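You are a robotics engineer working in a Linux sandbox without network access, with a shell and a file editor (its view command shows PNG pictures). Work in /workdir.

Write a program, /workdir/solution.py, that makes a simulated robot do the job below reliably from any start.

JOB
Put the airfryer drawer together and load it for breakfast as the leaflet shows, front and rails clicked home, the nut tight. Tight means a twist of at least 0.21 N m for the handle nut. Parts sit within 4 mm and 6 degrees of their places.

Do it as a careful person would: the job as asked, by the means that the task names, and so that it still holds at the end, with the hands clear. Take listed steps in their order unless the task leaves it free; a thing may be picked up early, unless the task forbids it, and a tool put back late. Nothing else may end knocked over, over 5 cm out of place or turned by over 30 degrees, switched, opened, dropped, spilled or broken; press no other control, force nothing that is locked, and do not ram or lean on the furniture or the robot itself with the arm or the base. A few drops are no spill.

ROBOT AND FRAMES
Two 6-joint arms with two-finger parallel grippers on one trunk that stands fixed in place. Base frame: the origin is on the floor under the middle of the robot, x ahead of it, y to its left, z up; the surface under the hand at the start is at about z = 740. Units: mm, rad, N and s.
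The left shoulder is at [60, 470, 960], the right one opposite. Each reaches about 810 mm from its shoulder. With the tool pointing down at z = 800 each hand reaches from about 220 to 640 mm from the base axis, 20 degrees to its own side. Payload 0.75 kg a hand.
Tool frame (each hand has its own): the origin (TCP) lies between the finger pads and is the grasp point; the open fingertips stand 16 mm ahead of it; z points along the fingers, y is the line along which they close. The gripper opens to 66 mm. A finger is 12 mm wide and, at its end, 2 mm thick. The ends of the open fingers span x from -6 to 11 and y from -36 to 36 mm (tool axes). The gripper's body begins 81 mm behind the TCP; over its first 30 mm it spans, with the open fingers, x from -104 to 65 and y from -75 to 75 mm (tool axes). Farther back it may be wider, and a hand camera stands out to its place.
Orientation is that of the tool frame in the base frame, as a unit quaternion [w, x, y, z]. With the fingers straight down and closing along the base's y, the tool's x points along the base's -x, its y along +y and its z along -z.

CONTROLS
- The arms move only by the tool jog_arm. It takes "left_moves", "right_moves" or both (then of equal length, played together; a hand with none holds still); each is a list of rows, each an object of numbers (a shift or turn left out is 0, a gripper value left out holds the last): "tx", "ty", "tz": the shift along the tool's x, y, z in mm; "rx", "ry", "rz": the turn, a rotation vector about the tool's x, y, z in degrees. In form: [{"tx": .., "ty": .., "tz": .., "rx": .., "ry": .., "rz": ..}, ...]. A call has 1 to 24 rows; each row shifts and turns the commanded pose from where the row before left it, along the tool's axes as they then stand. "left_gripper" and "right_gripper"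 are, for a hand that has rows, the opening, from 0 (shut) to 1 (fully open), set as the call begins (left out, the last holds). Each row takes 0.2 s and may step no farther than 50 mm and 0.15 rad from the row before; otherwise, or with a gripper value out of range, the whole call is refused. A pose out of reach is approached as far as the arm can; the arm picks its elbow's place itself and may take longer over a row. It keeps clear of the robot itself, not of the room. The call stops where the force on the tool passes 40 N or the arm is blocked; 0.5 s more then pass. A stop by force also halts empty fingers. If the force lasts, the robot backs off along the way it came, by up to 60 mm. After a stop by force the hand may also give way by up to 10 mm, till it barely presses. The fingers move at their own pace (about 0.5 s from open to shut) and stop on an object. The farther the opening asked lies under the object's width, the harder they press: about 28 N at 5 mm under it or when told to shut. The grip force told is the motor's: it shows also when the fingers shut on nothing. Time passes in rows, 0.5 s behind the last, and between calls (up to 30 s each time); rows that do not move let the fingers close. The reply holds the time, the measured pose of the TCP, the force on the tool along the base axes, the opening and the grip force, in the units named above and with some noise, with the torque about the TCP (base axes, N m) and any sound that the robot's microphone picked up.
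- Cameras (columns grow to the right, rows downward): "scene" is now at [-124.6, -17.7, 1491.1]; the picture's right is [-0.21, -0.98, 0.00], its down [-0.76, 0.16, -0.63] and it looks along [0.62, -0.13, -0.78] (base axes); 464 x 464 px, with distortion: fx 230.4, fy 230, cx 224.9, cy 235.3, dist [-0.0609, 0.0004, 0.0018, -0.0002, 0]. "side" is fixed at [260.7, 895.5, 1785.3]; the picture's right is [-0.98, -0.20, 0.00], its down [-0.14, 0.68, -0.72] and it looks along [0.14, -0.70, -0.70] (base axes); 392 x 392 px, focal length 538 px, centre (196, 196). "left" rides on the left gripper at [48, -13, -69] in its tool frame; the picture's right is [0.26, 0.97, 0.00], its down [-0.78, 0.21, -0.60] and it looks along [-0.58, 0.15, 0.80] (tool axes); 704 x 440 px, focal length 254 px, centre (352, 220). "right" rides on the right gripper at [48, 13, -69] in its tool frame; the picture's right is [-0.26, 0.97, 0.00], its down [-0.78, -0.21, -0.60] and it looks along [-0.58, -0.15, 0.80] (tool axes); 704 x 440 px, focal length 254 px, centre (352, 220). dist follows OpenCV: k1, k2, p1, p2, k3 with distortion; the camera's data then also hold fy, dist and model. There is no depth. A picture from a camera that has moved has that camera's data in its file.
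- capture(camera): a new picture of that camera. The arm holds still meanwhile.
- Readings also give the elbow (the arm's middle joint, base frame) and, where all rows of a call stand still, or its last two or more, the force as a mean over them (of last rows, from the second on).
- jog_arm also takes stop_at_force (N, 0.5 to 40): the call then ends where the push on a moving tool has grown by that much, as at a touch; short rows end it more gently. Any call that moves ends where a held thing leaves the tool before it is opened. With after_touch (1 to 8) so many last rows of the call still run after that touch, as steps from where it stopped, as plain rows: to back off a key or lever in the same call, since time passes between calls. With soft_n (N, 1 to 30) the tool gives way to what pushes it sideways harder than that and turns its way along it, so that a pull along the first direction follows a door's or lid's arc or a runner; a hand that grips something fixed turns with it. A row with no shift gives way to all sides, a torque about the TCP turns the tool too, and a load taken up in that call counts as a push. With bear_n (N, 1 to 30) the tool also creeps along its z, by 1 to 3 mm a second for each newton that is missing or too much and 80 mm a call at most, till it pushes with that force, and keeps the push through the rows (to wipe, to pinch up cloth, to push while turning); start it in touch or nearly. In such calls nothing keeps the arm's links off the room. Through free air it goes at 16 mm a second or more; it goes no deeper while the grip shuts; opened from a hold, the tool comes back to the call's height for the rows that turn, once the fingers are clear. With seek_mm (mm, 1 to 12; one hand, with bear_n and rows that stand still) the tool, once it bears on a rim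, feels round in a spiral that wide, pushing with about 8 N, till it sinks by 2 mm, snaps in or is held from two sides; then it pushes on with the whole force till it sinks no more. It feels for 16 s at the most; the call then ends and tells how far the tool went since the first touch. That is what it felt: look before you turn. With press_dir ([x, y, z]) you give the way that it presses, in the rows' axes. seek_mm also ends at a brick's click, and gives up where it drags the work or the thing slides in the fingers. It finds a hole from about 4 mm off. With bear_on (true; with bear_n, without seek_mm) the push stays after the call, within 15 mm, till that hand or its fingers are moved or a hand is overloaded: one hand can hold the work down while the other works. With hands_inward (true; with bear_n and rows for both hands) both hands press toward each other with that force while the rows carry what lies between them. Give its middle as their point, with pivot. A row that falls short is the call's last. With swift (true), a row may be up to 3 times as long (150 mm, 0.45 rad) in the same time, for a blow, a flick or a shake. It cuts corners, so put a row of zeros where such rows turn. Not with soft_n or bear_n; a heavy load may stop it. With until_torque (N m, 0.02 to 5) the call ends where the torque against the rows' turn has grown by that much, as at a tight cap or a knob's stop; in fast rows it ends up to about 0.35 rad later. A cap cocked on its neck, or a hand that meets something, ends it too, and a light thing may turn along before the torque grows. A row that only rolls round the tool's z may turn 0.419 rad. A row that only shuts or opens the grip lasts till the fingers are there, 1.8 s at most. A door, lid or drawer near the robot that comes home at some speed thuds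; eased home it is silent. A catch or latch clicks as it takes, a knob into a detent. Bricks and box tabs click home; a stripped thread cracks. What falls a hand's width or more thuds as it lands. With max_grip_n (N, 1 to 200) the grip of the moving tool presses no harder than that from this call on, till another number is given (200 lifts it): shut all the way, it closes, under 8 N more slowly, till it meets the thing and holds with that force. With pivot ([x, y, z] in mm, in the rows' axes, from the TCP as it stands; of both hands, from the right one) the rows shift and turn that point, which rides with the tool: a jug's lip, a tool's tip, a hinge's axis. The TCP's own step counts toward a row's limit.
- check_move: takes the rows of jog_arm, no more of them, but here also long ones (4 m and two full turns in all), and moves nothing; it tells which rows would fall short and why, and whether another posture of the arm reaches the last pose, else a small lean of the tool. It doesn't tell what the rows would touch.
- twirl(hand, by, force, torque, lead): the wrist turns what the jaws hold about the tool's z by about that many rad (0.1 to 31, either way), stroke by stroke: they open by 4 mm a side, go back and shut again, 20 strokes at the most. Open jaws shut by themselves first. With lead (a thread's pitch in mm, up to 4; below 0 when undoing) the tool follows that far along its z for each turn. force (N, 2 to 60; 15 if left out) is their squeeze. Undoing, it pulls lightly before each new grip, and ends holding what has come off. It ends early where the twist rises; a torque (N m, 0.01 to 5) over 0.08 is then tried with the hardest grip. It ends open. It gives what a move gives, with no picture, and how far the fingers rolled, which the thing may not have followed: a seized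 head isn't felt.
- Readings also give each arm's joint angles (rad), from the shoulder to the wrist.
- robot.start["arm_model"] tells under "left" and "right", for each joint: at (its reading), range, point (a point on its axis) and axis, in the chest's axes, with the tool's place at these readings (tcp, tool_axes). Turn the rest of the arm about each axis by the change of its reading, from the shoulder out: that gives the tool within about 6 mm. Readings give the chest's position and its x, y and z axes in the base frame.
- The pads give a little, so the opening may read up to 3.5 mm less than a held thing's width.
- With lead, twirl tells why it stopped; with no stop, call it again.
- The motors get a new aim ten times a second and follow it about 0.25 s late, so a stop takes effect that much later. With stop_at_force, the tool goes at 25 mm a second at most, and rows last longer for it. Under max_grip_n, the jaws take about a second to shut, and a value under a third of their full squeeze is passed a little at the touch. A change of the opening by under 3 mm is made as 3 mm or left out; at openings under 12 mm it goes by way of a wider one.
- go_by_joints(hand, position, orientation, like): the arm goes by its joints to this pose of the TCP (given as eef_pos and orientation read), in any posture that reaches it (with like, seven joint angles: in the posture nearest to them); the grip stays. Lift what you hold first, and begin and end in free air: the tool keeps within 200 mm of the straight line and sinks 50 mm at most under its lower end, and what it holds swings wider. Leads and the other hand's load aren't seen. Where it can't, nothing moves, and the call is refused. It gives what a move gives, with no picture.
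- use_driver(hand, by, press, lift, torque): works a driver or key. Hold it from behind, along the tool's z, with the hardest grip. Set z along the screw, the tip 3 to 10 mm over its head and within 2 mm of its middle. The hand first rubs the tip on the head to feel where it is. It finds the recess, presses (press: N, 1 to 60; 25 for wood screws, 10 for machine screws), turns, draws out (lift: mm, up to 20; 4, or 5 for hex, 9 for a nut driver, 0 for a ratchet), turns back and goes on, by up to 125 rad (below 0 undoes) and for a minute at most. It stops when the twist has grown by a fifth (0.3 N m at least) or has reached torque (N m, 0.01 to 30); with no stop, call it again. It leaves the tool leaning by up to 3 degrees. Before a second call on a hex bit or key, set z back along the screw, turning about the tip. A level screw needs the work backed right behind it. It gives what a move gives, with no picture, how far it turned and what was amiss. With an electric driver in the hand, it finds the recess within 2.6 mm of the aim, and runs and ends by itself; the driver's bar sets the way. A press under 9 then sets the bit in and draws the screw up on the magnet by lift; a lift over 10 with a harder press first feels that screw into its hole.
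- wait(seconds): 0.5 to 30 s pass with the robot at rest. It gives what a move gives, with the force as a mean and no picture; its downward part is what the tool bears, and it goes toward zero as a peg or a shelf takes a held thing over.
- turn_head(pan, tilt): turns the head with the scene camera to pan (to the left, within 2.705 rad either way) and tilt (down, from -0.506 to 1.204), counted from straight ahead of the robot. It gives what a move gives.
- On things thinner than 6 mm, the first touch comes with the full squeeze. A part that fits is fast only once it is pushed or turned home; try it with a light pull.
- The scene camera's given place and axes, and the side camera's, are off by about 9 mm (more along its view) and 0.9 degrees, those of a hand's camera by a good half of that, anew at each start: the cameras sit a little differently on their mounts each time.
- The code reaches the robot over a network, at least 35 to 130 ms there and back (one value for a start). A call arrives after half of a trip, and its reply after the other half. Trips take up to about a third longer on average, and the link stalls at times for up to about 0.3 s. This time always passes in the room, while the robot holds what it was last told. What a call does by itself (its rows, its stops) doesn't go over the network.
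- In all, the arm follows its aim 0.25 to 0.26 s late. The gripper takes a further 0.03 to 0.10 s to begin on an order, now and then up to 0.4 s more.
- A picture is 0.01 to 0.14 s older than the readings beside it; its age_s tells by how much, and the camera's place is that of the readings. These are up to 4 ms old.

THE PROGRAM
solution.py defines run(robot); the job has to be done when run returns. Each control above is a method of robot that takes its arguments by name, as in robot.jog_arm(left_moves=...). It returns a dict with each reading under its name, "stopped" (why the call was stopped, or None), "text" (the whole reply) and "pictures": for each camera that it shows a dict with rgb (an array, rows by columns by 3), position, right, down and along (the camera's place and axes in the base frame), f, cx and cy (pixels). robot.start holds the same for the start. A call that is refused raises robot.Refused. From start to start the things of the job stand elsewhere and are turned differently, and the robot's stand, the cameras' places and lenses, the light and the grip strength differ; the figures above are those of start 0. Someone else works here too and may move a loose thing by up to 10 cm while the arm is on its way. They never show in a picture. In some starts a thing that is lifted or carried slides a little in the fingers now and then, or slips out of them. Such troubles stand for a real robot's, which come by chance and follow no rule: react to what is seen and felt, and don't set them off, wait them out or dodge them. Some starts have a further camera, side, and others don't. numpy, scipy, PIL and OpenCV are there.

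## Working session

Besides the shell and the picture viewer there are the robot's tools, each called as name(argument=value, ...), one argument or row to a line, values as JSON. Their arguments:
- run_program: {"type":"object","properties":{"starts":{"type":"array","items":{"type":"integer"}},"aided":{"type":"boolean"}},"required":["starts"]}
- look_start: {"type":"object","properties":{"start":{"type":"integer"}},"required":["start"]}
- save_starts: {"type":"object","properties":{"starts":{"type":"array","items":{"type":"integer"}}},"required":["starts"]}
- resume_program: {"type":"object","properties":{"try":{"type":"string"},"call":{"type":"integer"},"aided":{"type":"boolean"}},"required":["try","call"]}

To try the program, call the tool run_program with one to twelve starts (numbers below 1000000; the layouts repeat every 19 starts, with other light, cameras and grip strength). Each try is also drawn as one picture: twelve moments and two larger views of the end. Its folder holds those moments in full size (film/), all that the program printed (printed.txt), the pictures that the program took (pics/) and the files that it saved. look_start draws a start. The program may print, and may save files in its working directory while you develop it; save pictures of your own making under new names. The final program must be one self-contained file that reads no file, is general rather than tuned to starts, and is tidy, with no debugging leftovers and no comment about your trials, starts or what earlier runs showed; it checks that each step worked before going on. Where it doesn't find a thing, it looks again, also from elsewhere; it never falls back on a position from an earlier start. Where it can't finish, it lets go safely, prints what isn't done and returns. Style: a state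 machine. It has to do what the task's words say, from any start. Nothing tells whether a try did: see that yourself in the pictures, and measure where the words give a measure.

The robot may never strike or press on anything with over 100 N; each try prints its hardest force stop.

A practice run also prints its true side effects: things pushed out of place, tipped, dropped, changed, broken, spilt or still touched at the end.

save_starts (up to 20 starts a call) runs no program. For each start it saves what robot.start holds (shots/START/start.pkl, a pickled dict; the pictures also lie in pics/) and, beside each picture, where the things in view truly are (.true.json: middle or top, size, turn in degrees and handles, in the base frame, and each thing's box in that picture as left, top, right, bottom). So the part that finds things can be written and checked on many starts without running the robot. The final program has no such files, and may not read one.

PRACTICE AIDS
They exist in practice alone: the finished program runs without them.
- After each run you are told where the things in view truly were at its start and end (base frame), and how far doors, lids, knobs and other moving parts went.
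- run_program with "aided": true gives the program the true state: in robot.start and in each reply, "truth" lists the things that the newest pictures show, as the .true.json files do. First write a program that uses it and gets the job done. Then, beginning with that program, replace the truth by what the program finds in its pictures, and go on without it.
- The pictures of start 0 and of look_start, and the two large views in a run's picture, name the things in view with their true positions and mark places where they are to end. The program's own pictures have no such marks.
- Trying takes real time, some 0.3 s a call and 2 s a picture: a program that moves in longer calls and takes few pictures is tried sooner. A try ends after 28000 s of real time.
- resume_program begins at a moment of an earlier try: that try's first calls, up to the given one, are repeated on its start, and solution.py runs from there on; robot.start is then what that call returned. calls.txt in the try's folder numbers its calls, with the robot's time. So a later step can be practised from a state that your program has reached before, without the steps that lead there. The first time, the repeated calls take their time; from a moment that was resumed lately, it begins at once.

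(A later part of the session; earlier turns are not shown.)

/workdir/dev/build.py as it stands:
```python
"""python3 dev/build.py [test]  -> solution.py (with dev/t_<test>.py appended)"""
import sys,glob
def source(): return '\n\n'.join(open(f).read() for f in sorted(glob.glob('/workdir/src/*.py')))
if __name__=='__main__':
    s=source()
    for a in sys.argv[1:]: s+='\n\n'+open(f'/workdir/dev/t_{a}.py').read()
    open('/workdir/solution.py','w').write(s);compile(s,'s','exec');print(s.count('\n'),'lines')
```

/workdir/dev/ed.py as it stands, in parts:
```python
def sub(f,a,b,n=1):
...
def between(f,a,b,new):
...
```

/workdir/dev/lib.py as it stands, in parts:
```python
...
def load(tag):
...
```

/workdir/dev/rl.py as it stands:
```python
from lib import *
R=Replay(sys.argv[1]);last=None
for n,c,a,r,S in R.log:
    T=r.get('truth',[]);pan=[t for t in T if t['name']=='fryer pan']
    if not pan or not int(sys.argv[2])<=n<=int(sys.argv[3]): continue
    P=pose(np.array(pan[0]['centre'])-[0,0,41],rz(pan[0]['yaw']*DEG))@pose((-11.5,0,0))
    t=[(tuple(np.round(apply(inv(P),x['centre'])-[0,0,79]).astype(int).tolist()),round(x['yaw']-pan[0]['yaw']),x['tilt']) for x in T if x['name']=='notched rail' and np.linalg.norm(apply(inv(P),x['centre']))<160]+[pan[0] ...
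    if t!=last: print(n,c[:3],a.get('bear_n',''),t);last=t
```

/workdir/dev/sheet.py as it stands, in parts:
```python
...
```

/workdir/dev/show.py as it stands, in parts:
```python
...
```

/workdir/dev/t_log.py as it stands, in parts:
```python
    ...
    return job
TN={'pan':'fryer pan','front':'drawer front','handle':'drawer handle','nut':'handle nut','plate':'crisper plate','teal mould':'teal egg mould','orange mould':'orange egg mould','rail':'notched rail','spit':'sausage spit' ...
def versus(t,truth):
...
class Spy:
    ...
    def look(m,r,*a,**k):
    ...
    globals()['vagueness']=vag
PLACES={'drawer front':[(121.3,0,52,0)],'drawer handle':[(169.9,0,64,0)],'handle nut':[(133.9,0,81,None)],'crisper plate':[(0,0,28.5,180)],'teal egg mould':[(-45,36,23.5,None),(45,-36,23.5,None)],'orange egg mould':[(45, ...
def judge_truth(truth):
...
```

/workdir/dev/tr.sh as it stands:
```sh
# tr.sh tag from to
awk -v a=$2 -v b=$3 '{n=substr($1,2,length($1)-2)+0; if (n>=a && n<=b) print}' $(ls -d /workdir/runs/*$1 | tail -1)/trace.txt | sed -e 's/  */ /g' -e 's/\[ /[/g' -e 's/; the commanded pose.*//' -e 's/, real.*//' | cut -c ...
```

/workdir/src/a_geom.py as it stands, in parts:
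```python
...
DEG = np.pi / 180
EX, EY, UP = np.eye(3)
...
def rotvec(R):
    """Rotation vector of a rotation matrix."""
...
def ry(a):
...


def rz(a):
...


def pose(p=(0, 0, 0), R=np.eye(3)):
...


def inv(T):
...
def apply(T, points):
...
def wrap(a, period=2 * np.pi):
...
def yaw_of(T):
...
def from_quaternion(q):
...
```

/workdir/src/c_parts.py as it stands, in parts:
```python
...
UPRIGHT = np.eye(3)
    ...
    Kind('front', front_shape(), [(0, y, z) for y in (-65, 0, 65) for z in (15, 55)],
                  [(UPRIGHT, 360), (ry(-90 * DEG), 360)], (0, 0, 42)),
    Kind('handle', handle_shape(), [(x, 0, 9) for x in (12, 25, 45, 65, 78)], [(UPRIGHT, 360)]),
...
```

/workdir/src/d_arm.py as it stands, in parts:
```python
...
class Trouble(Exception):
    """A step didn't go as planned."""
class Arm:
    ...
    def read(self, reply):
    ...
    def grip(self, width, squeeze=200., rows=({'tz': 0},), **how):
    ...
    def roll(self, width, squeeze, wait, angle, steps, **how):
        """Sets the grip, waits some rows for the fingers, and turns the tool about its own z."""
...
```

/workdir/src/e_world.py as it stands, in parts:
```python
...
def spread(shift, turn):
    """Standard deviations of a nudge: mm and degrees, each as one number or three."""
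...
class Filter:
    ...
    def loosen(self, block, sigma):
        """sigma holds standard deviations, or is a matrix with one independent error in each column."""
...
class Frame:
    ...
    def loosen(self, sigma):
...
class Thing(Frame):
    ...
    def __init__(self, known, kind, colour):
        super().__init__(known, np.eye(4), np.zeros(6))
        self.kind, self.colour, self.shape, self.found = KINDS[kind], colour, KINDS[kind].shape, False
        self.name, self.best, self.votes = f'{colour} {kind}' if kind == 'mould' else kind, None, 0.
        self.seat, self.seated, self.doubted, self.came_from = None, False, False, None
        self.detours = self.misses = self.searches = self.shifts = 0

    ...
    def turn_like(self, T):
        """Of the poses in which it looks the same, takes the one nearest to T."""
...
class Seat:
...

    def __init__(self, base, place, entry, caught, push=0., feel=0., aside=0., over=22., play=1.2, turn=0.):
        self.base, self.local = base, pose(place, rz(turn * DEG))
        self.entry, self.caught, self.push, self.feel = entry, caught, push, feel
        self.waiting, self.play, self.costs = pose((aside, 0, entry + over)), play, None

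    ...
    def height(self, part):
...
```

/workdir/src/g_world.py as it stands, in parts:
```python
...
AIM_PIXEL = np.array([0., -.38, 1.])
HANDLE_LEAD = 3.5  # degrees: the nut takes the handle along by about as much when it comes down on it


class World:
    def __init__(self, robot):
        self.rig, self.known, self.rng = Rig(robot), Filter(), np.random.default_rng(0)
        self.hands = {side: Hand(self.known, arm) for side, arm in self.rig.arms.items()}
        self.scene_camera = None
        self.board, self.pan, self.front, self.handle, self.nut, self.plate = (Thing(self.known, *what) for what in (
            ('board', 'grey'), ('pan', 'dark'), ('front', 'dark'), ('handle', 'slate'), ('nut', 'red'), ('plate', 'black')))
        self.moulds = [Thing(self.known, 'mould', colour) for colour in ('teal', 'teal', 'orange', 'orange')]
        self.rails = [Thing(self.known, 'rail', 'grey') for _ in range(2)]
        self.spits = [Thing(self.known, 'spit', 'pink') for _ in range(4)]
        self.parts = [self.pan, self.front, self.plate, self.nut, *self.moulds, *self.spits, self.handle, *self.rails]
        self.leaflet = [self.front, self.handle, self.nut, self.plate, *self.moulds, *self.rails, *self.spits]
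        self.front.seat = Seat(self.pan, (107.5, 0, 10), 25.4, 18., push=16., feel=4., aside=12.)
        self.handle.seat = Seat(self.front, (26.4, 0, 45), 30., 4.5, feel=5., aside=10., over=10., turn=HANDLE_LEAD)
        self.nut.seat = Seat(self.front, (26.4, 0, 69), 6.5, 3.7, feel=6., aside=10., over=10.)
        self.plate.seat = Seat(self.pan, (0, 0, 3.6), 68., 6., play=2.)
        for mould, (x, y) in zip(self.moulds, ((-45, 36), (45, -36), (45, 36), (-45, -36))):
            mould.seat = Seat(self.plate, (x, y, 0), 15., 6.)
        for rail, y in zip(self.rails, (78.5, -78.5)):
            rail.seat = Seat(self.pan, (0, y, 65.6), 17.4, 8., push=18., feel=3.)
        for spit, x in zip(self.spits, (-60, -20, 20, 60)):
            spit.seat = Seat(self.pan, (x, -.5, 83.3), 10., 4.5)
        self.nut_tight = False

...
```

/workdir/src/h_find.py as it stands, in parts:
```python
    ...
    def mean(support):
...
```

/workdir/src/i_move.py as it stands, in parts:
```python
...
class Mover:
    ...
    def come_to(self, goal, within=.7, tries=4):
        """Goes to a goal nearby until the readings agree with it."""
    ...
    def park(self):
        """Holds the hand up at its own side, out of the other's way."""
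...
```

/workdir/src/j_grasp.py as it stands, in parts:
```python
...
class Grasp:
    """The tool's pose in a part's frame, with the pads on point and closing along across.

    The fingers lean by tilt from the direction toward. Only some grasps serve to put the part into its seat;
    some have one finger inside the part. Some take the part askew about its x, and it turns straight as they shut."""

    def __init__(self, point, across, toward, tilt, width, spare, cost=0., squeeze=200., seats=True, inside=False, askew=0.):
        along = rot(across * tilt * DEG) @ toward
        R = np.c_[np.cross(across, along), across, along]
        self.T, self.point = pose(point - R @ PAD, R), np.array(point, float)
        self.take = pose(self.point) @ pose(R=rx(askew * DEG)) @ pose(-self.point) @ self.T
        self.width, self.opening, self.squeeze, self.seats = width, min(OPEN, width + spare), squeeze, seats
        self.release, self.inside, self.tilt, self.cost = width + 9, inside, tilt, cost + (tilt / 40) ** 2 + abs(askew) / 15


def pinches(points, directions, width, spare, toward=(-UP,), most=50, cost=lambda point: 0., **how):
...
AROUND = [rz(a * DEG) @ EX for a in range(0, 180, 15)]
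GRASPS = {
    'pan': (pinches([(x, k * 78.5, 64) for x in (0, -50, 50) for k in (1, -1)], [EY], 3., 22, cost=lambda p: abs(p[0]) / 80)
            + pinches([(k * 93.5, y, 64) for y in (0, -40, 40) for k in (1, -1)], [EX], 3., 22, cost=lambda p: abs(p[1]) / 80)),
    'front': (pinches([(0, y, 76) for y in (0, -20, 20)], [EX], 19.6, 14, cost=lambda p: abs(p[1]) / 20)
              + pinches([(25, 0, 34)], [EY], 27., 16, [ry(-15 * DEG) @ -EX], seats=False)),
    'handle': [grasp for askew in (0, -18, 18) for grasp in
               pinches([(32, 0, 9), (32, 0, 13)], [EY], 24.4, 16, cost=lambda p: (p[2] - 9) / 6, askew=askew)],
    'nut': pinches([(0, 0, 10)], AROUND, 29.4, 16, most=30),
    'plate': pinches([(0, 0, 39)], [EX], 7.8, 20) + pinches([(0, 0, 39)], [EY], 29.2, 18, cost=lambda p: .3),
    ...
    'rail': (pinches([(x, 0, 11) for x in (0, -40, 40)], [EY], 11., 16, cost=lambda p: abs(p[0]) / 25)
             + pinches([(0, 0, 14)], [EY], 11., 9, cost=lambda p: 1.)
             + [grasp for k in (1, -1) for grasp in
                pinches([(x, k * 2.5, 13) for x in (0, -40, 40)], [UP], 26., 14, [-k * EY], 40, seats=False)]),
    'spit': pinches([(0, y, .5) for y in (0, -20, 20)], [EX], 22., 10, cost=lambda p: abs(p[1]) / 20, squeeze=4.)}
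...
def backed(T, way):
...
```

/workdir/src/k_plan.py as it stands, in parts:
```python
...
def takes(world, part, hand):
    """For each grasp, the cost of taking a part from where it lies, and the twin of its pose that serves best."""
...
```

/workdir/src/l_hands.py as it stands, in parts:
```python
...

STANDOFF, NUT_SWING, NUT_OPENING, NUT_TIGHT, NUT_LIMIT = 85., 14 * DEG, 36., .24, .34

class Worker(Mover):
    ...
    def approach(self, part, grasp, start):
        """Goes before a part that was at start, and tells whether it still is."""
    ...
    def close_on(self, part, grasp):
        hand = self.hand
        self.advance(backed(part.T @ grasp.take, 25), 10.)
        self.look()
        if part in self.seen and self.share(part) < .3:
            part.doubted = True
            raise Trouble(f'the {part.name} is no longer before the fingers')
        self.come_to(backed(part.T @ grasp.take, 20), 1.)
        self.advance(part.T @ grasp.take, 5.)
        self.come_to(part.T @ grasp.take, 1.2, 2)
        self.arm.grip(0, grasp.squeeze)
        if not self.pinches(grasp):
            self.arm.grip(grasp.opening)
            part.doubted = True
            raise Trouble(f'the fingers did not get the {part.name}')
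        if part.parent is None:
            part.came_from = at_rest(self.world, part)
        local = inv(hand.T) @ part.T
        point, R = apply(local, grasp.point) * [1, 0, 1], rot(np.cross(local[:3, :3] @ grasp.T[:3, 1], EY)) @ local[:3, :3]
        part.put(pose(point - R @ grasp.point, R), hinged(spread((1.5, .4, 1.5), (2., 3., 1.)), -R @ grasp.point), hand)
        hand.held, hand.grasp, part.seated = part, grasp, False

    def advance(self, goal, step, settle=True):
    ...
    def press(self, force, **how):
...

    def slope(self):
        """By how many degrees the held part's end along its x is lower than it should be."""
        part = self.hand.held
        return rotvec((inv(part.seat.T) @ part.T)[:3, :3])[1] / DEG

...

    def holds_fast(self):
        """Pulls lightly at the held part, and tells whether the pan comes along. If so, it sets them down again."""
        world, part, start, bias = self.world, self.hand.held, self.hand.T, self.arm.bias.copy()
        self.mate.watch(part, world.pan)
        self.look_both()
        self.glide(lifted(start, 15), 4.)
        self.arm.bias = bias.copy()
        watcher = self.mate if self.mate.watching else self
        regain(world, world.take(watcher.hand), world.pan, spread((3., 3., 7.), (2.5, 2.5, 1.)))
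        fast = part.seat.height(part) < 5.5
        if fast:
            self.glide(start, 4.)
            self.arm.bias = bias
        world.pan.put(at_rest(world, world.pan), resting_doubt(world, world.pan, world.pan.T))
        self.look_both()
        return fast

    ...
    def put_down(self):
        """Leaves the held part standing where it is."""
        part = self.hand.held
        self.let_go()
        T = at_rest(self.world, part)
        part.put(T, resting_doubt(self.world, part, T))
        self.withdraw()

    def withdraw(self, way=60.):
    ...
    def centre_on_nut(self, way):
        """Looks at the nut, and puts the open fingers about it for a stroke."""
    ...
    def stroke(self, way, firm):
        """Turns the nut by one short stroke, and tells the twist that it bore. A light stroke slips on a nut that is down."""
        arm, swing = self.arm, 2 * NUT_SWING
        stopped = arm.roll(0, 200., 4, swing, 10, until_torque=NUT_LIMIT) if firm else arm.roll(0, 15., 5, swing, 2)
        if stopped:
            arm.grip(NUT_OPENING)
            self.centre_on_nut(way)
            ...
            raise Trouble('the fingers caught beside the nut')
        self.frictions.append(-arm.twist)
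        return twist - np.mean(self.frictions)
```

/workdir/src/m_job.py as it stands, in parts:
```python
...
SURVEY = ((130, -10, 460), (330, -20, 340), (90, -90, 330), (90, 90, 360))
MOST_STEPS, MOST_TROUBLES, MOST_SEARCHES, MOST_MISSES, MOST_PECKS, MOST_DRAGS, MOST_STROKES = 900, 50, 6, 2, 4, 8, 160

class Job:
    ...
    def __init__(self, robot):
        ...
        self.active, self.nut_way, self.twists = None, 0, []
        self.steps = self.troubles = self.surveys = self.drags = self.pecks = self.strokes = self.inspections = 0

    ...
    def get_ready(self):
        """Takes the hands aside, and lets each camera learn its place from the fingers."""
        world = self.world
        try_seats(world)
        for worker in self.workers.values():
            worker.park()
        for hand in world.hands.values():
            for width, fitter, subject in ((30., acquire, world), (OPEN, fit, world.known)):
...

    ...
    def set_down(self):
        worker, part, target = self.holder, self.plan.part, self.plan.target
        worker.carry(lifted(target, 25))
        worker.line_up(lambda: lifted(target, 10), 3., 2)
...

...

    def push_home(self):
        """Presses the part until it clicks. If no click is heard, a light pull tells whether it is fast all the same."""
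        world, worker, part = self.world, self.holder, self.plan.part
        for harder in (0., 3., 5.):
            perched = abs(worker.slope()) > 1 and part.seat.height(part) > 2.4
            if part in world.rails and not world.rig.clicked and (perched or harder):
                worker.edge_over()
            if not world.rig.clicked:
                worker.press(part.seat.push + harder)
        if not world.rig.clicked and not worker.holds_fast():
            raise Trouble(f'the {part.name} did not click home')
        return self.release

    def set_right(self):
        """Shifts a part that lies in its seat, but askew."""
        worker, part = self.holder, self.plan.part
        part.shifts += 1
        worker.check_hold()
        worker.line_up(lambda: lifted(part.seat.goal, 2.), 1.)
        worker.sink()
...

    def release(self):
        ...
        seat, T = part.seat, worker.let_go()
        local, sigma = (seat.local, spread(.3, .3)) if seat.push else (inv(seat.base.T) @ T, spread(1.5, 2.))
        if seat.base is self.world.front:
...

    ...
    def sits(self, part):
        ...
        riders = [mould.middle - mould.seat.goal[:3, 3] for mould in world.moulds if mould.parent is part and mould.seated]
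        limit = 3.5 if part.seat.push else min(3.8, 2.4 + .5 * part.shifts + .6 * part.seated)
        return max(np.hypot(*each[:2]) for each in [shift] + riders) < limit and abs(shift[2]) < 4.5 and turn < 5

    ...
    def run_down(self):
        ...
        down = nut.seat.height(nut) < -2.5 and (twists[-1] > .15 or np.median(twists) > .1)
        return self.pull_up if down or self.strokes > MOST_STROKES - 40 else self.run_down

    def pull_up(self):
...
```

```bash
cd /workdir/dev; export OMP_NUM_THREADS=1 OPENBLAS_NUM_THREADS=1 PYTHONPATH=.:$PYTHONPATH; cat > tmp.py <<'E'
from lib import *
for s in (203,207,204,209):
    L=load(f'041_start{s}');out=[];k0=None
    firm=[k for k,e in enumerate(L) if 'until_torque' in e[2]]
    for k in firm[14:]:
        n,c,a,r,S=L[k];side='left' if 'left_moves' in a else 'right'
        T=r.get('truth',[]);pan=[(t['centre'][:2],t['yaw']) for t in T if t['name']=='fryer pan'];nut=[t['yaw'] for t in T if t['name']=='handle nut']
        z=from_quaternion(r[side+'_orientation'])[:,2]
        out.append(f"{-z@r[side+'_wrist_torque']:.2f}{'S' if r['stopped'] else ''}/g{r[side+'_grip_force']:.0f}/p{pan[0][1] if pan else None:.0f}/n{nut[0] if nut else None}")
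    print(s,' '.join(out))
E
python3 tmp.py; ls ../runs/041_start203; cat ../runs/041_start203/printed.txt
```

```text
203 0.19/g25/p-68/n12.0 0.39/g26/p-68/n-123.0 0.27/g25/p-69/n-132.0 0.32/g25/p-68/n-136.0 0.25/g25/p-69/n-137.0 -0.27S/g25/p-69/n-138.0 0.35/g24/p-70/n-140.0 0.30/g25/p-70/n-141.0 0.29/g25/p-70/n-142.0 0.33/g26/p-70/n-143.0 -0.19S/g25/p-71/n-144.0 0.40/g25/p-71/n-145.0 0.51/g25/p-71/n-146.0 0.43/g25/p-71/n-147.0 0.50/g26/p-72/n-148.0 0.44/g25/p-73/n-149.0
207 0.18/g24/p-75/n92.0 0.50/g24/p-75/n-40.0 0.43/g24/p-75/n-41.0 0.42/g24/p-75/n-41.0 0.44/g24/p-75/n-42.0 0.36/g24/p-75/n-43.0 0.23/g24/p-75/n-44.0 0.31/g24/p-76/n-44.0 0.24/g24/p-76/n-46.0 0.33/g24/p-76/n-46.0 0.19/g24/p-76/n-47.0 0.23/g24/p-77/n-48.0 0.22/g24/p-76/n-49.0 0.38/g25/p-76/n-49.0 0.37/g24/p-76/n-50.0 0.27/g24/p-76/n-50.0 0.26/g24/p-76/n-51.0 0.32/g24/p-76/n-52.0 0.40/g24/p-76/n-52.0 0.32/g24/p-76/n-53.0 0.30/g24/p-77/n-54.0 0.29/g24/p-77/n-55.0 0.27/g24/p-77/n-56.0 0.26/g24/p-78/n-57.0 0.26/g24/p-78/n-57.0 0.35/g24/p-78/n-58.0 0.28/g24/p-78/n-59.0 0.37/g24/p-79/n-60.0 0.36/g24/p-79/n-61.0 0.25/g23/p-79/n-61.0 0.25/g24/p-80/n-62.0 0.33/g24/p-79/n-62.0 0.45/g24/p-80/n-64.0 0.38/g24/p-81/n-65.0
204 0.18/g34/p-83/n90.0 0.17/g33/p-83/n-48.0 0.57/g33/p-83/n-79.0 -0.32S/g32/p-83/n-84.0 0.46/g32/p-84/n-89.0 0.50/g34/p-84/n-90.0 -0.21S/g33/p-84/n-90.0 -0.31S/g33/p-84/n-91.0 -0.14S/g33/p-84/n-91.0 -0.28S/g33/p-84/n-91.0 0.46/g33/p-84/n-93.0 -0.20S/g32/p-84/n-93.0 -0.19S/g32/p-84/n-94.0 -0.23S/g34/p-84/n-94.0 -0.22S/g33/p-85/n-95.0 -0.27S/g34/p-85/n-95.0 -0.29S/g33/p-85/n-96.0
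209 0.09/g33/p-48/n-66.0 0.33/g33/p-48/n162.0 -0.15S/g32/p-48/n147.0 -0.40S/g33/p-48/n146.0 -0.19S/g33/p-48/n143.0 -0.26S/g33/p-48/n142.0 -0.20S/g33/p-48/n142.0 -0.29S/g33/p-48/n141.0 -0.29S/g33/p-48/n140.0 -0.18S/g33/p-49/n139.0 0.02S/g33/p-49/n138.0 -0.28S/g33/p-49/n137.0 -0.36S/g33/p-49/n137.0 -0.11S/g33/p-49/n136.0 -0.04S/g33/p-49/n136.0 -0.33S/g33/p-49/n136.0
calls.txt
film
film.png
log.pk
pics
printed.txt
solution.py
state_0.pk
state_1006.pk
state_1018.pk
state_1025.pk
state_1027.pk
state_1029.pk
state_1042.pk
state_1049.pk
state_105.pk
state_1063.pk
state_1066.pk
state_1071.pk
state_1086.pk
state_1089.pk
state_1091.pk
state_1093.pk
state_1111.pk
state_1118.pk
state_1135.pk
state_1151.pk
state_1153.pk
state_1155.pk
state_1169.pk
state_1175.pk
state_119.pk
state_1196.pk
state_1198.pk
state_1200.pk
state_1215.pk
state_122.pk
state_1222.pk
state_1237.pk
state_1239.pk
state_1241.pk
state_1256.pk
state_1263.pk
state_1284.pk
state_1286.pk
state_1288.pk
state_1293.pk
state_13.pk
state_136.pk
state_140.pk
state_155.pk
state_158.pk
state_164.pk
state_180.pk
state_183.pk
state_186.pk
state_189.pk
state_204.pk
state_207.pk
state_221.pk
state_224.pk
state_235.pk
state_241.pk
state_262.pk
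state_285.pk
state_287.pk
state_289.pk
state_302.pk
state_308.pk
state_31.pk
state_327.pk
state_329.pk
state_331.pk
state_344.pk
state_347.pk
state_361.pk
state_363.pk
state_364.pk
state_370.pk
state_383.pk
state_395.pk
state_406.pk
state_421.pk
state_433.pk
state_447.pk
state_46.pk
state_462.pk
state_474.pk
state_485.pk
state_500.pk
state_515.pk
state_526.pk
state_54.pk
state_541.pk
state_556.pk
state_570.pk
state_584.pk
state_589.pk
state_596.pk
state_603.pk
state_615.pk
state_622.pk
state_629.pk
state_633.pk
state_638.pk
state_645.pk
state_650.pk
state_654.pk
state_659.pk
state_663.pk
state_670.pk
state_676.pk
state_68.pk
state_689.pk
state_697.pk
state_709.pk
state_719.pk
state_732.pk
state_738.pk
state_766.pk
state_768.pk
state_770.pk
state_785.pk
state_79.pk
state_798.pk
state_800.pk
state_801.pk
state_816.pk
state_818.pk
state_832.pk
state_834.pk
state_835.pk
state_845.pk
state_848.pk
state_861.pk
state_863.pk
state_864.pk
state_877.pk
state_880.pk
state_893.pk
state_904.pk
state_906.pk
state_907.pk
state_920.pk
state_923.pk
state_936.pk
state_938.pk
state_939.pk
state_95.pk
state_954.pk
state_966.pk
state_968.pk
state_969.pk
state_984.pk
state_990.pk
state_end.pk
trace.txt
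[676] decide: there is no way to put the plate in
[770] check: the plate does not sit in its place
[1063] insert: the rail does not come into line with its seat
[1295] The drawer is put together and loaded.
JUDGE 14/14 seen, worst 2.0 
calls 1296 clock 2180 real 1699 cpu 241 troubles 3
```

```bash
cd /workdir/dev; export OMP_NUM_THREADS=1 OPENBLAS_NUM_THREADS=1 PYTHONPATH=.:$PYTHONPATH; cat > falls.py <<'E'
from lib import *
import re
for d in sorted(glob.glob('/workdir/runs/0*/trace.txt')):
    tag=d.split('/')[-2]
    if tag[:3]<sys.argv[1]: continue
    ev=[(int(m[1]),m[2]) for m in re.finditer(r'\[(\d+)\] !! \w+: the ([\w ]+) has left the fingers',open(d).read())]
    if not ev: continue
    L=load(tag);by={e[0]:e for e in L}
    for n,name in ev:
        seq=[]
        for k in range(n-6,n+8):
            if k in by:
                r=by[k][3];T=[t for t in r.get('truth',[]) if t['name']==TN[name]]
                P=[r.get(s+'_eef_pos') for s in('left','right') if r.get(s+'_eef_pos')]
                if T: seq.append((k,T))
        if not seq: print(tag,n,name,'no truth');continue
        hi=max((t for k,T in seq for t in T),key=lambda t:t['centre'][2])
        last=min(seq[-1][1],key=lambda t:np.linalg.norm(np.array(t['centre'][:2])-hi['centre'][:2]))
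        print(tag,n,name,'high',hi['centre'],'after',last['centre'],'tilt',last['tilt'])
E
python3 falls.py 025; ls ../runs | grep -c start
```

```text
025_start14 680 front high [504.0, -241.0, 818.0] after [487.0, -250.0, 779.0] tilt 38
028_start207 104 rail high [391.0, -238.0, 806.0] after [374.0, -247.0, 753.0] tilt 90
028_start211 664 plate high [599.0, 175.0, 793.0] after [595.0, 174.0, 769.0] tilt 3
040_start206 991 rail high [432.0, -63.0, 875.0] after [431.0, -75.0, 753.0] tilt 90
040_start207 1030 rail high [351.0, -15.0, 891.0] after [358.0, -12.0, 780.0] tilt 0
040_start212 965 spit high [403.0, 28.0, 832.0] after [403.0, 28.0, 832.0] tilt 10
041_start206 201 rail high [365.0, 97.0, 761.0] after [365.0, 98.0, 761.0] tilt 0
041_start207 1016 rail high [379.0, -220.0, 762.0] after [379.0, -221.0, 761.0] tilt 0
041_start214 941 rail high [417.0, -75.0, 827.0] after [417.0, -75.0, 827.0] tilt 0
041_start214 1050 spit high [476.0, -304.0, 763.0] after [478.0, -305.0, 763.0] tilt 11
107
```

```bash
cd /workdir/dev; export OMP_NUM_THREADS=1 OPENBLAS_NUM_THREADS=1 PYTHONPATH=.:$PYTHONPATH; cat > tmp.py <<'E'
from lib import *
import collections
D=collections.defaultdict(list)
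for d in sorted(glob.glob('/workdir/runs/04[01]*/log.pk')):
    tag=d.split('/')[-2]
    if 'put together' not in open(d.replace('log.pk','printed.txt')).read(): continue
    L=load(tag);truth=L[-1][3].get('truth',[]);pan=[t for t in truth if t['name']=='fryer pan']
    if not pan: continue
    P=pose(np.array(pan[0]['centre'])-[0,0,41],rz(pan[0]['yaw']*DEG))@pose((-11.5,0,0))
    for t in truth:
        if t['name'] in PLACES:
            c=apply(inv(P),t['centre']);p=min(PLACES[t['name']],key=lambda p:np.linalg.norm(c-p[:3]));dd=c-p[:3]
            if np.linalg.norm(dd)<8: D[t['name']].append(np.r_[dd,wrap(t['yaw']-pan[0]['yaw'],180)])
for k,v in D.items(): print(k,len(v),np.mean(v,0),np.std(v,0))
print([t for t in truth if t['name'] in('drawer handle','handle nut','drawer front')])
E
python3 tmp.py; python3 -c "
import json;d=json.load(open('/workdir/shots/0/pics/000_scene.true.json'));print(d.keys());print([ (k,v) for k,v in d.items() if k!='things'])" | cut -c1-600
```

```text
drawer handle 18 [-2.14 -1.2   0.   -3.5 ] [0.44 0.93 0.   0.76]
crisper plate 18 [-0.51  0.36  0.5   0.06] [1.72 1.02 0.   0.4 ]
teal egg mould 36 [-0.42  0.2   0.5   8.44] [ 1.63  0.93  0.   53.11]
orange egg mould 36 [-0.4   0.31  0.5   4.08] [ 1.7   1.06  0.   49.59]
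sausage spit 72 [-0.52  0.32 -0.11 -0.03] [0.52 1.09 0.46 0.16]
drawer front 18 [-0.49  0.02  0.    0.  ] [0.47 0.55 0.   0.  ]
handle nut 18 [-1.13 -0.05 -0.06 -5.39] [ 0.34  0.54  0.23 32.16]
notched rail 35 [-0.03 -0.08  0.    0.03] [0.42 0.46 0.   0.17]
[{'name': 'drawer handle', 'centre': [276.0, 52.0, 812.0], 'size': [100.0, 28.0, 18.0], 'yaw': 160.0, 'tilt': 0, 'foot_top_z': [803.0, 821.0]}, {'name': 'drawer front', 'centre': [321.0, 37.0, 800.0], 'size': [48.0, 170.0, 84.0], 'yaw': 163.0, 'tilt': 0, 'foot_top_z': [758.0, 842.0]}, {'name': 'handle nut', 'centre': [309.0, 41.0, 829.0], 'size': [29.0, 29.0, 15.0], 'yaw': 3.0, 'tilt': 0, 'foot_top_z': [821.0, 836.0]}]
dict_keys(['time_s', 'things'])
[('time_s', 0.0)]
```

```bash
cd /workdir/dev; cat ed.py; cat > e1.py <<'E'
from ed import *
sub('c_',"[(UPRIGHT, 360), (ry(-90 * DEG), 360)], (0, 0, 42))","[(UPRIGHT, 360), (ry(-90 * DEG), 360), (ry(38.5 * DEG), 360)], (0, 0, 42))")
sub('g_',"HANDLE_LEAD = 3.5  # degrees: the nut takes the handle along by about as much when it comes down on it\n","")
sub('g_',", over=10., turn=HANDLE_LEAD)",", over=10.)")
sub('e_',"play=1.2, turn=0.):\n        self.base, self.local = base, pose(place, rz(turn * DEG))","play=1.2):\n        self.base, self.local = base, pose(place)")
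sub('e_',"self.seat, self.seated, self.doubted, self.came_from = None, False, False, None","self.seat, self.came_from = None, None\n        self.seated = self.fast = self.doubted = False")
sub('j_',"""    some have one finger inside the part. Some take the part askew about its x, and it turns straight as they shut.\"\"\"

    def __init__(self, point, across, toward, tilt, width, spare, cost=0., squeeze=200., seats=True, inside=False, askew=0.):""",
"""    some have one finger inside the part, and in some the fingertips bear on a step of it. Some take the part askew
    about its x, and it turns straight as they shut.\"\"\"

    def __init__(self, point, across, toward, tilt, width, spare, cost=0., squeeze=200., seats=True, inside=False, bears=False,
                 askew=0.):""")
sub('j_',"""        self.release, self.inside, self.tilt, self.cost = width + 9, inside, tilt, cost + (tilt / 40) ** 2 + abs(askew) / 15
""","""        self.release, self.inside, self.bears, self.tilt = width + 9, inside, bears, tilt
        self.cost = cost + (tilt / 40) ** 2 + abs(askew) / 15
""")
sub('j_',"""    'handle': [grasp for askew in (0, -18, 18) for grasp in
               pinches([(32, 0, 9), (32, 0, 13)], [EY], 24.4, 16, cost=lambda p: (p[2] - 9) / 6, askew=askew)],
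""","""    'handle': [grasp for askew in (0, -18, 18) for grasp in
               pinches([(32, 0, 9), (32, 0, 13)], [EY], 24.4, 16, cost=lambda p: (p[2] - 9) / 6, askew=askew)] + HANDLE_END,
""")
sub('j_',"GRASPS = {\n","HANDLE_END = pinches([(68, 0, 10)], [EY], 24.4, 18, cost=lambda p: 1.5, seats=False)\nGRASPS = {\n")
sub('j_',"""             + pinches([(0, 0, 14)], [EY], 11., 9, cost=lambda p: 1.)
""","""             + pinches([(0, 0, 14)], [EY], 11., 9, cost=lambda p: 1.)
             + pinches([(0, 0, 24.5)], [EY], 3.8, 14, cost=lambda p: 2.5, bears=True)
""")
between('l_',"    def slope(self):","    def holds_fast(self):",'''    def perched(self):
        """Whether the held rail has one end up on a lug of the pan."""
        rail = self.hand.held
        offset = inv(rail.seat.T) @ rail.T
        return offset[2, 3] > 2.2 and abs(rotvec(offset[:3, :3])[1]) > .9 * DEG

''')
sub('l_',"        fast = part.seat.height(part) < 5.5\n","        fast = abs(part.seat.height(part)) < 5.5\n")
sub('l_',"""        \"\"\"Leaves the held part standing where it is.\"\"\"
        part = self.hand.held
""","""        \"\"\"Leaves the held part standing where it is. The front tips easily, so it is let go by steps.\"\"\"
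        part = self.hand.held
        for spare in (4, 8, 12) if part is self.world.front else ():
            self.arm.grip(self.hand.grasp.width + spare)
""")
sub('l_',"hand.held, hand.grasp, part.seated = part, grasp, False","hand.held, hand.grasp, part.seated, part.fast = part, grasp, False, False")
sub('l_',"""        self.frictions.append(-arm.twist)
        return twist - np.mean(self.frictions)""","""        self.frictions.append(-arm.twist)
        return twist - np.mean(self.frictions)

    def stroke_back(self):
        for width, swing in ((NUT_OPENING, 2 * NUT_SWING), (0, -2 * NUT_SWING), (NUT_OPENING, 0)):
            if self.arm.roll(width, 200., 4, swing, 4):
                raise Trouble('the fingers caught in undoing the nut')

    def draw_straight(self, grasp):
        \"\"\"Shuts the fingers about the end of the handle where that should be, a little ahead as the nut will take it along.\"\"\"
        world, handle = self.world, self.world.handle

        def turn():
            return handle.T @ pose(R=rz(HANDLE_LEAD - yaw_of(handle.local))) @ inv(handle.T)

        self.advance(backed(turn() @ handle.T @ grasp.T, 20), 10.)
        self.advance(turn() @ handle.T @ grasp.T, 5.)
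        self.come_to(turn() @ handle.T @ grasp.T, 1.)
        self.arm.grip(0, 10.)
        for _ in range(3):
            world.pan.loosen(spread((1.5, 1.5, .1), (.1, .1, .7)))
            handle.loosen(spread((.7, .7, .4), (.8, .8, 3.)))
            self.look(thorough=True)
            if abs(HANDLE_LEAD - yaw_of(handle.local)) < 1.3 * DEG:
                break
            self.come_to(turn() @ self.hand.T, .8, 2)
        self.arm.grip(grasp.opening)
        self.withdraw()""")
sub('l_',"STANDOFF, NUT_SWING, NUT_OPENING, NUT_TIGHT, NUT_LIMIT = 85., 14 * DEG, 36., .24, .34","STANDOFF, NUT_SWING, NUT_OPENING, NUT_TIGHT, NUT_LIMIT, HANDLE_LEAD = 85., 14 * DEG, 36., .24, .34, 1 * DEG")
between('m_',"    def push_home(self):","    def set_right(self):",'''    def push_home(self):
        """Presses the part until it clicks. If no click is heard, a light pull tells whether it is fast all the same.
        The fingers would slide on a rail's sides in a harder push; for that it is taken anew by its comb."""
        world, worker, part = self.world, self.holder, self.plan.part
        bears = worker.hand.grasp.bears
        sliding = part in world.rails and not bears
        for harder in (0.,) if sliding else (0., 3., 5.):
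            if not world.rig.clicked:
                worker.press(part.seat.push + harder + 5 * bears)
            if not world.rig.clicked and part in world.rails and worker.perched():
                raise Trouble('one end of the rail is up on a lug')
        part.fast = world.rig.clicked or (not sliding and worker.holds_fast())
        if not part.fast and not sliding:
            raise Trouble(f'the {part.name} did not click home')
        if not part.fast:
            part.seat.costs = part.seat.costs + [8 * (not grasp.bears) for grasp in GRASPS['rail']]
        return self.release

''')
sub('m_',"(seat.local, spread(.3, .3)) if seat.push else","(seat.local, spread(.3, .3)) if part.fast else")
sub('m_',"""        limit = 3.5 if part.seat.push else min(3.8, 2.4 + .5 * part.shifts + .6 * part.seated)
""","""        limit = min(3.8, 2.4 + .5 * part.shifts + .6 * part.seated)
""")
sub('m_',"""        world = self.world
        part.turn_like(part.seat.T)
""","""        world = self.world
        if part.seat.push:
            return part.fast
        part.turn_like(part.seat.T)
""")
sub('m_',"""        worker, part, target = self.holder, self.plan.part, self.plan.target
""","""        \"\"\"The front is top-heavy toward its boss, so it is set down leaning a little the other way.\"\"\"
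        worker, part = self.holder, self.plan.part
        target = self.plan.target @ pose(R=ry(-2 * DEG * (part is self.world.front)))
""")
sub('m_',"""        return self.pull_up if down or self.strokes > MOST_STROKES - 40 else self.run_down
""","""        if down and abs(yaw_of(self.world.handle.local)) > ASKEW and self.straightenings < MOST_STRAIGHTENINGS:
            return self.slacken
        return self.pull_up if down or self.strokes > MOST_STROKES - 40 else self.run_down

    def slacken(self):
        \"\"\"Frees a handle that the nut has dragged askew.\"\"\"
        self.straightenings += 1
        for _ in range(3):
            self.active.centre_on_nut(self.nut_way)
            self.active.stroke_back()
        self.active.withdraw()
        return self.straighten

    def straighten(self):
        handle = self.world.handle
        options = [(cost + grasp.cost, worker, grasp) for hand, worker in self.workers.items()
                   for cost, grasp in zip(takes(self.world, handle, hand)[0], GRASPS['handle']) if grasp in HANDLE_END]
        cost, worker, grasp = min(options, key=lambda option: option[0])
        if np.isfinite(cost):
            self.active = worker
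            worker.mate.park()
            worker.approach(handle, grasp, handle.T)
            worker.draw_straight(grasp)
        return self.decide
""")
sub('m_',"MOST_STEPS, MOST_TROUBLES, MOST_SEARCHES, MOST_MISSES, MOST_PECKS, MOST_DRAGS, MOST_STROKES = 900, 50, 6, 2, 4, 8, 160",
"""MOST_STEPS, MOST_TROUBLES, MOST_SEARCHES, MOST_MISSES, MOST_PECKS, MOST_DRAGS = 900, 50, 6, 2, 4, 8
MOST_STROKES, MOST_STRAIGHTENINGS, ASKEW = 180, 2, 3.8 * DEG""")
sub('m_',"self.pecks = self.strokes = self.inspections = 0","self.pecks = self.strokes = self.straightenings = self.inspections = 0")
E
python3 e1.py; sed -i "s/(169.9,0,64,0)/(168.5,0,64,0)/; s/(133.9,0,81,None)/(133,0,81,None)/" t_log.py; grep -n "== pull_up\|firm" ../runs/041_start207/trace.txt | sed -n 13,18p; ls ../runs/041_start207 | grep state_ | sed 's/state_//; s/.pk//' | sort -n | tr '\n' ' '
```

```text
def sub(f,a,b,n=1):
    f='/workdir/src/'+[x for x in __import__('os').listdir('/workdir/src') if x.startswith(f)][0] if '/' not in f else f
    s=open(f).read(); assert s.count(a)>=1,(f,a); open(f,'w').write(s.replace(a,b) if n==0 else s.replace(a,b,n))
def between(f,a,b,new):
    f='/workdir/src/'+[x for x in __import__('os').listdir('/workdir/src') if x.startswith(f)][0] if '/' not in f else f
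    s=open(f).read(); i=s.index(a); j=s.index(b,i+1) if b else len(s); open(f,'w').write(s[:i]+new+s[j:])
137:[481]   firm 0.09 height -3.3 handle -1.9
138:[492]   firm 0.02 height -3.8 handle -2.1
139:[506]   firm 0.06 height -4.3 handle -2.5
140:[519]   firm 0.38 height -4.6 handle -4.3
141:[523]   firm 0.31 height -4.9 handle -4.6
142:[530]   firm 0.30 height -4.8 handle -4.6
0 end 13 31 46 54 69 78 94 102 119 122 139 142 155 158 174 177 190 196 214 217 219 221 236 239 256 258 259 270 277 291 293 295 304 318 333 344 356 370 385 397 411 426 439 451 466 481 492 506 519 523 530 537 541 544 551 555 562 566 572 576 583 589 594 598 603 607 612 617 622 627 634 640 646 653 659 663 668 675 682 686 694 708 715 736 738 740 756 759 771 773 774 787 790 802 804 805 818 821 840 842 843 856 859 879 881 882 896 903 923 951 954 959 971 996 998 1000 1015 1016 1017 1020 1033 1036 1044 1056 1063 1065 1066 1077 1084 1097 1099 1101 1114 1121 1138 1140 1142 1155 1162 1179 1181 1183 1196 1203 1221 1223 1225 1230 
```

```bash
cd /workdir; python3 dev/build.py log; echo "041_start207 506" > dev/resume.txt; echo "job.troubles>=3 or job.world.nut_tight" > dev/stop.txt
```

```text
2943 lines
```

resume_program(
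  try="041_start207",
  call=506,
  aided=true,
)

```text
start 207: the program ran to its end; ended at 1180 s after 138 calls; force stops 0; side effects: none; picture: runs/042_start207/film.png
truly, at the start (base frame, mm): fryer pan middle [596.0, -104.0, 789.0], turned 0.0 degrees; drawer handle middle [309.0, -408.0, 754.0], turned 78.0 degrees; crisper plate middle [624.0, 154.0, 769.0], turned -97.0 degrees; teal egg mould middle [431.0, 60.0, 768.0], turned 56.0 degrees; orange egg mould middle [343.0, 130.0, 768.0], turned -17.0 degrees; orange egg mould middle [405.0, 205.0, 768.0], turned -90.0 degrees; teal egg mould middle [449.0, 297.0, 768.0], turned 129.0 degrees; sausage spit middle [486.0, -404.0, 763.0], turned -90.0 degrees; sausage spit middle [486.0, -444.0, 763.0], turned -90.0 degrees; sausage spit middle [486.0, -484.0, 763.0], turned -90.0 degrees; sausage spit middle [486.0, -524.0, 763.0], turned -90.0 degrees; drawer front middle [550.0, -304.0, 790.0], turned -90.0 degrees; handle nut middle [358.0, -280.0, 755.0], turned -90.0 degrees; notched rail middle [415.0, -100.0, 761.0], turned -90.0 degrees; notched rail middle [363.0, -100.0, 761.0], turned -90.0 degrees; white kitchen board middle [490.0, -120.0, 755.0], turned -90.0 degrees
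truly, at the end (base frame, mm): fryer pan middle [424.0, -8.0, 789.0], turned -76.0 degrees; drawer handle middle [462.0, -160.0, 812.0], turned -76.0 degrees; crisper plate middle [625.0, 154.0, 769.0], turned -97.0 degrees; teal egg mould middle [492.0, 217.0, 768.0], turned 130.0 degrees; orange egg mould middle [343.0, 131.0, 768.0], turned -17.0 degrees; orange egg mould middle [405.0, 206.0, 768.0], turned -90.0 degrees; teal egg mould middle [449.0, 298.0, 768.0], turned 129.0 degrees; sausage spit middle [486.0, -404.0, 763.0], turned -90.0 degrees; sausage spit middle [486.0, -444.0, 763.0], turned -90.0 degrees; sausage spit middle [486.0, -484.0, 763.0], turned -90.0 degrees; sausage spit middle [486.0, -524.0, 763.0], turned -90.0 degrees; drawer front middle [450.0, -115.0, 800.0], turned -76.0 degrees; handle nut middle [453.0, -126.0, 829.0], turned -52.0 degrees; notched rail middle [357.0, 253.0, 761.0], turned -91.0 degrees; notched rail middle [377.0, -221.0, 761.0], turned -51.0 degrees; white kitchen board middle [490.0, -119.0, 755.0], turned -90.0 degrees
JUDGE 14/14 seen, worst 476.1 plate[-97 234  -8]y-21t4 mould[-145   84   -4]y0t0 mould[-98  -9  -4]y0t0 mould[-156   69   -4]y0t0 mould[-234   62   -4]y0t0
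calls 644 clock 1180 real 131 cpu 15 troubles 0
```

```bash
cd /workdir/dev; sh tr.sh 042_start207 500 700 130 | head -30; cd ..; echo "041_start207 923" > dev/resume.txt; echo "job.troubles>=4 or all(r.seated for r in job.world.rails)" > dev/stop.txt
```

```text
[521] firm 0.27 height -4.5 handle -4.3
[521] == slacken (957 s
[522] look r board:0.85/27 pan:0.80/37 front:0.83/75 nut:0.82/40 handle:0.76/64 rail:0.80/39 
[529] look r board:0.84/28 pan:0.81/37 front:0.82/72 nut:0.82/40 handle:0.77/66 rail:0.81/39 
[535] look r board:0.85/27 pan:0.81/37 front:0.83/72 nut:0.83/40 handle:0.74/67 rail:0.81/40 
[543] == straighten (994 s
[546] look r board:0.85/45 pan:0.83/31 front:0.83/51 handle:0.76/57 rail:0.77/67 
[554] look r front:0.76/36 nut:0.81/28 handle:0.77/87 rail:0.79/66 
[556] == reach_nut (1015 s
[559] look r board:0.85/34 pan:0.80/36 front:0.83/90 nut:0.82/29 handle:0.77/47 rail:0.80/37 
[576] firm 0.38 height -5.2 handle 0.7
[580] firm 0.35 height -5.2 handle 0.6
[583] firm 0.26 height -5.2 handle 0.7
[587] firm 0.22 height -5.1 handle 0.7
[593] firm 0.23 height -5.2 handle 0.7
[597] firm 0.17 height -5.2 handle 0.7
[600] firm 0.19 height -5.1 handle 0.7
[603] firm 0.12 height -5.1 handle 0.7
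[610] firm 0.27 height -5.1 handle 0.7
[617] firm 0.28 height -5.1 handle 0.7
[624] firm 0.27 height -5.0 handle 0.8
[627] firm 0.31 height -5.0 handle 0.7
[632] firm 0.29 height -4.9 handle 0.7
[638] firm 0.25 height -4.8 handle 0.7
[642] firm 0.28 height -4.8 handle 0.6
[644] JUDGE 14/14 seen, worst 476.1 plate[-97 234 -8]y-21t4 mould[-145 84 -4]y0t0 mould[-98 -9 -4]y0t0 mould[-156 69 -4]y0t0 mould
```

resume_program(
  try="041_start207",
  call=923,
  aided=true,
)

```text
start 207: the program ran to its end; ended at 1780 s after 94 calls; force stops 0; side effects: fry rail0 is still touched; picture: runs/043_start207/film.png
truly, at the start (base frame, mm): fryer pan middle [596.0, -104.0, 789.0], turned 0.0 degrees; drawer handle middle [309.0, -408.0, 754.0], turned 78.0 degrees; crisper plate middle [624.0, 154.0, 769.0], turned -97.0 degrees; teal egg mould middle [431.0, 60.0, 768.0], turned 56.0 degrees; orange egg mould middle [343.0, 130.0, 768.0], turned -17.0 degrees; orange egg mould middle [405.0, 205.0, 768.0], turned -90.0 degrees; teal egg mould middle [449.0, 297.0, 768.0], turned 129.0 degrees; sausage spit middle [486.0, -404.0, 763.0], turned -90.0 degrees; sausage spit middle [486.0, -444.0, 763.0], turned -90.0 degrees; sausage spit middle [486.0, -484.0, 763.0], turned -90.0 degrees; sausage spit middle [486.0, -524.0, 763.0], turned -90.0 degrees; drawer front middle [550.0, -304.0, 790.0], turned -90.0 degrees; handle nut middle [358.0, -280.0, 755.0], turned -90.0 degrees; notched rail middle [415.0, -100.0, 761.0], turned -90.0 degrees; notched rail middle [363.0, -100.0, 761.0], turned -90.0 degrees; white kitchen board middle [490.0, -120.0, 755.0], turned -90.0 degrees
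truly, at the end (base frame, mm): fryer pan middle [421.0, -11.0, 789.0], turned -81.0 degrees; drawer handle middle [443.0, -166.0, 812.0], turned -86.0 degrees; crisper plate middle [421.0, -3.0, 777.0], turned -81.0 degrees; teal egg mould middle [449.0, 48.0, 772.0], turned 47.0 degrees; orange egg mould middle [378.0, 36.0, 772.0], turned -84.0 degrees; orange egg mould middle [463.0, -41.0, 772.0], turned -172.0 degrees; teal egg mould middle [392.0, -53.0, 772.0], turned 154.0 degrees; sausage spit middle [486.0, -404.0, 763.0], turned -90.0 degrees; sausage spit middle [486.0, -444.0, 763.0], turned -90.0 degrees; sausage spit middle [486.0, -484.0, 763.0], turned -90.0 degrees; sausage spit middle [486.0, -524.0, 763.0], turned -90.0 degrees; drawer front middle [438.0, -119.0, 800.0], turned -81.0 degrees; handle nut middle [440.0, -131.0, 829.0], turned -65.0 degrees; notched rail middle [498.0, 4.0, 864.0], turned 99.0 degrees; notched rail middle [378.0, -221.0, 761.0], turned -51.0 degrees; white kitchen board middle [490.0, -120.0, 755.0], turned -90.0 degrees
[926] push_home: one end of the rail is up on a lug
[951] push_home: one end of the rail is up on a lug
[1013] push_home: one end of the rail is up on a lug
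[1016] fit_in: the seat is out of reach as the rail is held
JUDGE 14/14 seen, worst 473.5 handle[ 0 -3  0]y-5t0 plate[4 1 0]y0t0 mould[3 1 0]y0t0 mould[3 1 0]y0t0 spit[350   7 -69]y-9t0
calls 1017 clock 1778 real 122 cpu 32 troubles 4
```

```bash
cd /workdir/dev; export OMP_NUM_THREADS=1 OPENBLAS_NUM_THREADS=1 PYTHONPATH=.:$PYTHONPATH; F='s/board:[0-9./]* //; s/mould:[0-9./]* //g; s/spit:[0-9./]* //g; s/handle:[0-9./]* //; s/nut:[0-9./]* //; s/plate:[0-9./]* //; s/front:[0-9./]* //'; sh tr.sh 043_start207 920 1020 200 | grep -v vagueness | sed -e "$F" | grep -B2 -A1 "push_home" ; python3 rl.py 043_start207 920 1020 | grep -B2 -A2 "18.0"; python3 show.py 043_start207 926 951 1013 -z=plan
```

```text
[923] == push_home (0 s
[926] look l rail:0.78/126 seat [5.6 -0.7 5.5] rot[-2.1 -3.1 -0. ] grip [0.2 -0. 1.3] rot[-0.4 2.4 0.1] w10.0
[926] !! push_home: one end of the rail is up on a lug
[926] == recover (1635 s
--
[947] sink 21:0.8,1.3,1.9 18:-0.1,0.6,0.7 15:-0.4,-0.2,-1.7 12:-0.4,-0.3,-0.1 9:0.1,-1.0,-1.0 6:0.2,-0.7,1.2 3:1.2,-0.4,2.7 0:1.7,-0.2,3.6
[948] look l rail:0.80/123 seat [1.4 -0.3 3.8] rot[-0. -2.2 0.2] grip [0.1 -0.1 1.3] rot[-0.7 3.5 0.6] w10.0
[948] == push_home (1664 s
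[951] look l rail:0.80/128 seat [5.2 -0.4 3.7] rot[-0.3 -3.5 0. ] grip [0.6 -0.2 2.9] rot[-1.4 3.6 1. ] w10.0
[951] !! push_home: one end of the rail is up on a lug
[951] == recover (1667 s
--
[1009] sink 20:0.4,-0.3,2.0 17:-1.3,-0.7,-1.7 14:-1.7,-1.3,-3.5 11:-1.5,-0.6,-1.0 8:-1.5,-0.5,1.4 5:1.1,-0.6,1.8 2:3.2,-0.4,2.4 -1:3.3,-0.4,5.1
[1010] look l rail:0.78/178 seat [2.9 -0.4 3.5] rot[0.5 -1.5 0.2] grip [2.1 -0.2 -2. ] rot[-1.4 -1. 0.7] w9.9
[1010] == push_home (1770 s
[1013] look l rail:0.78/178 seat [6.4 -0.8 3.4] rot[0.5 -3.9 0.5] grip [3.2 -0.5 -2.6] rot[-1.6 -2.4 0.8] w10.0
[1013] !! push_home: one end of the rail is up on a lug
[1013] == recover (1774 s
923 sta  [((4, 79, 2), 180, 2), [420.0, -11.0, 789.0]]
924 jog 18.0 [((7, 79, 2), 180, 2), [420.0, -11.0, 789.0]]
925 go_  [((7, 79, 4), 180, 3), [420.0, -11.0, 789.0]]
928 jog  [((8, 80, 34), 180, 2), [420.0, -11.0, 789.0]]
--
946 jog  [((2, 79, 5), 180, 1), [420.0, -11.0, 789.0]]
947 jog  [((3, 79, 2), 180, 2), [420.0, -11.0, 789.0]]
949 jog 18.0 [((6, 79, 2), 180, 2), [420.0, -11.0, 789.0]]
950 go_  [((6, 79, 3), 180, 2), [420.0, -11.0, 789.0]]
953 jog  [((7, 80, 31), 180, 2), [420.0, -11.0, 789.0]]
--
1007 jog  [((3, 79, 5), 180, 0), [420.0, -11.0, 789.0]]
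1008 jog  [((5, 79, 3), 180, 2), [420.0, -11.0, 789.0]]
1011 jog 18.0 [((6, 80, 2), 180, 2), [420.0, -11.0, 789.0]]
1012 go_  [((8, 79, 5), 180, 2), [421.0, -11.0, 789.0]]
1013 cap  [((8, 79, 6), 180, 2), [421.0, -11.0, 789.0]]
926 board:0.85/22 plate:0.77/48 teal mould:0.76/8 teal mould:0.81/39 orange mould:0.78/38 rail:0.78/126
951 board:0.85/20 front:0.84/6 plate:0.79/69 teal mould:0.65/17 teal mould:0.80/40 orange mould:0.79/34 rail:0.80/128
1013 board:0.86/10 pan:0.60/23 plate:0.82/71 teal mould:0.75/43 orange mould:0.74/57 rail:0.78/178
```

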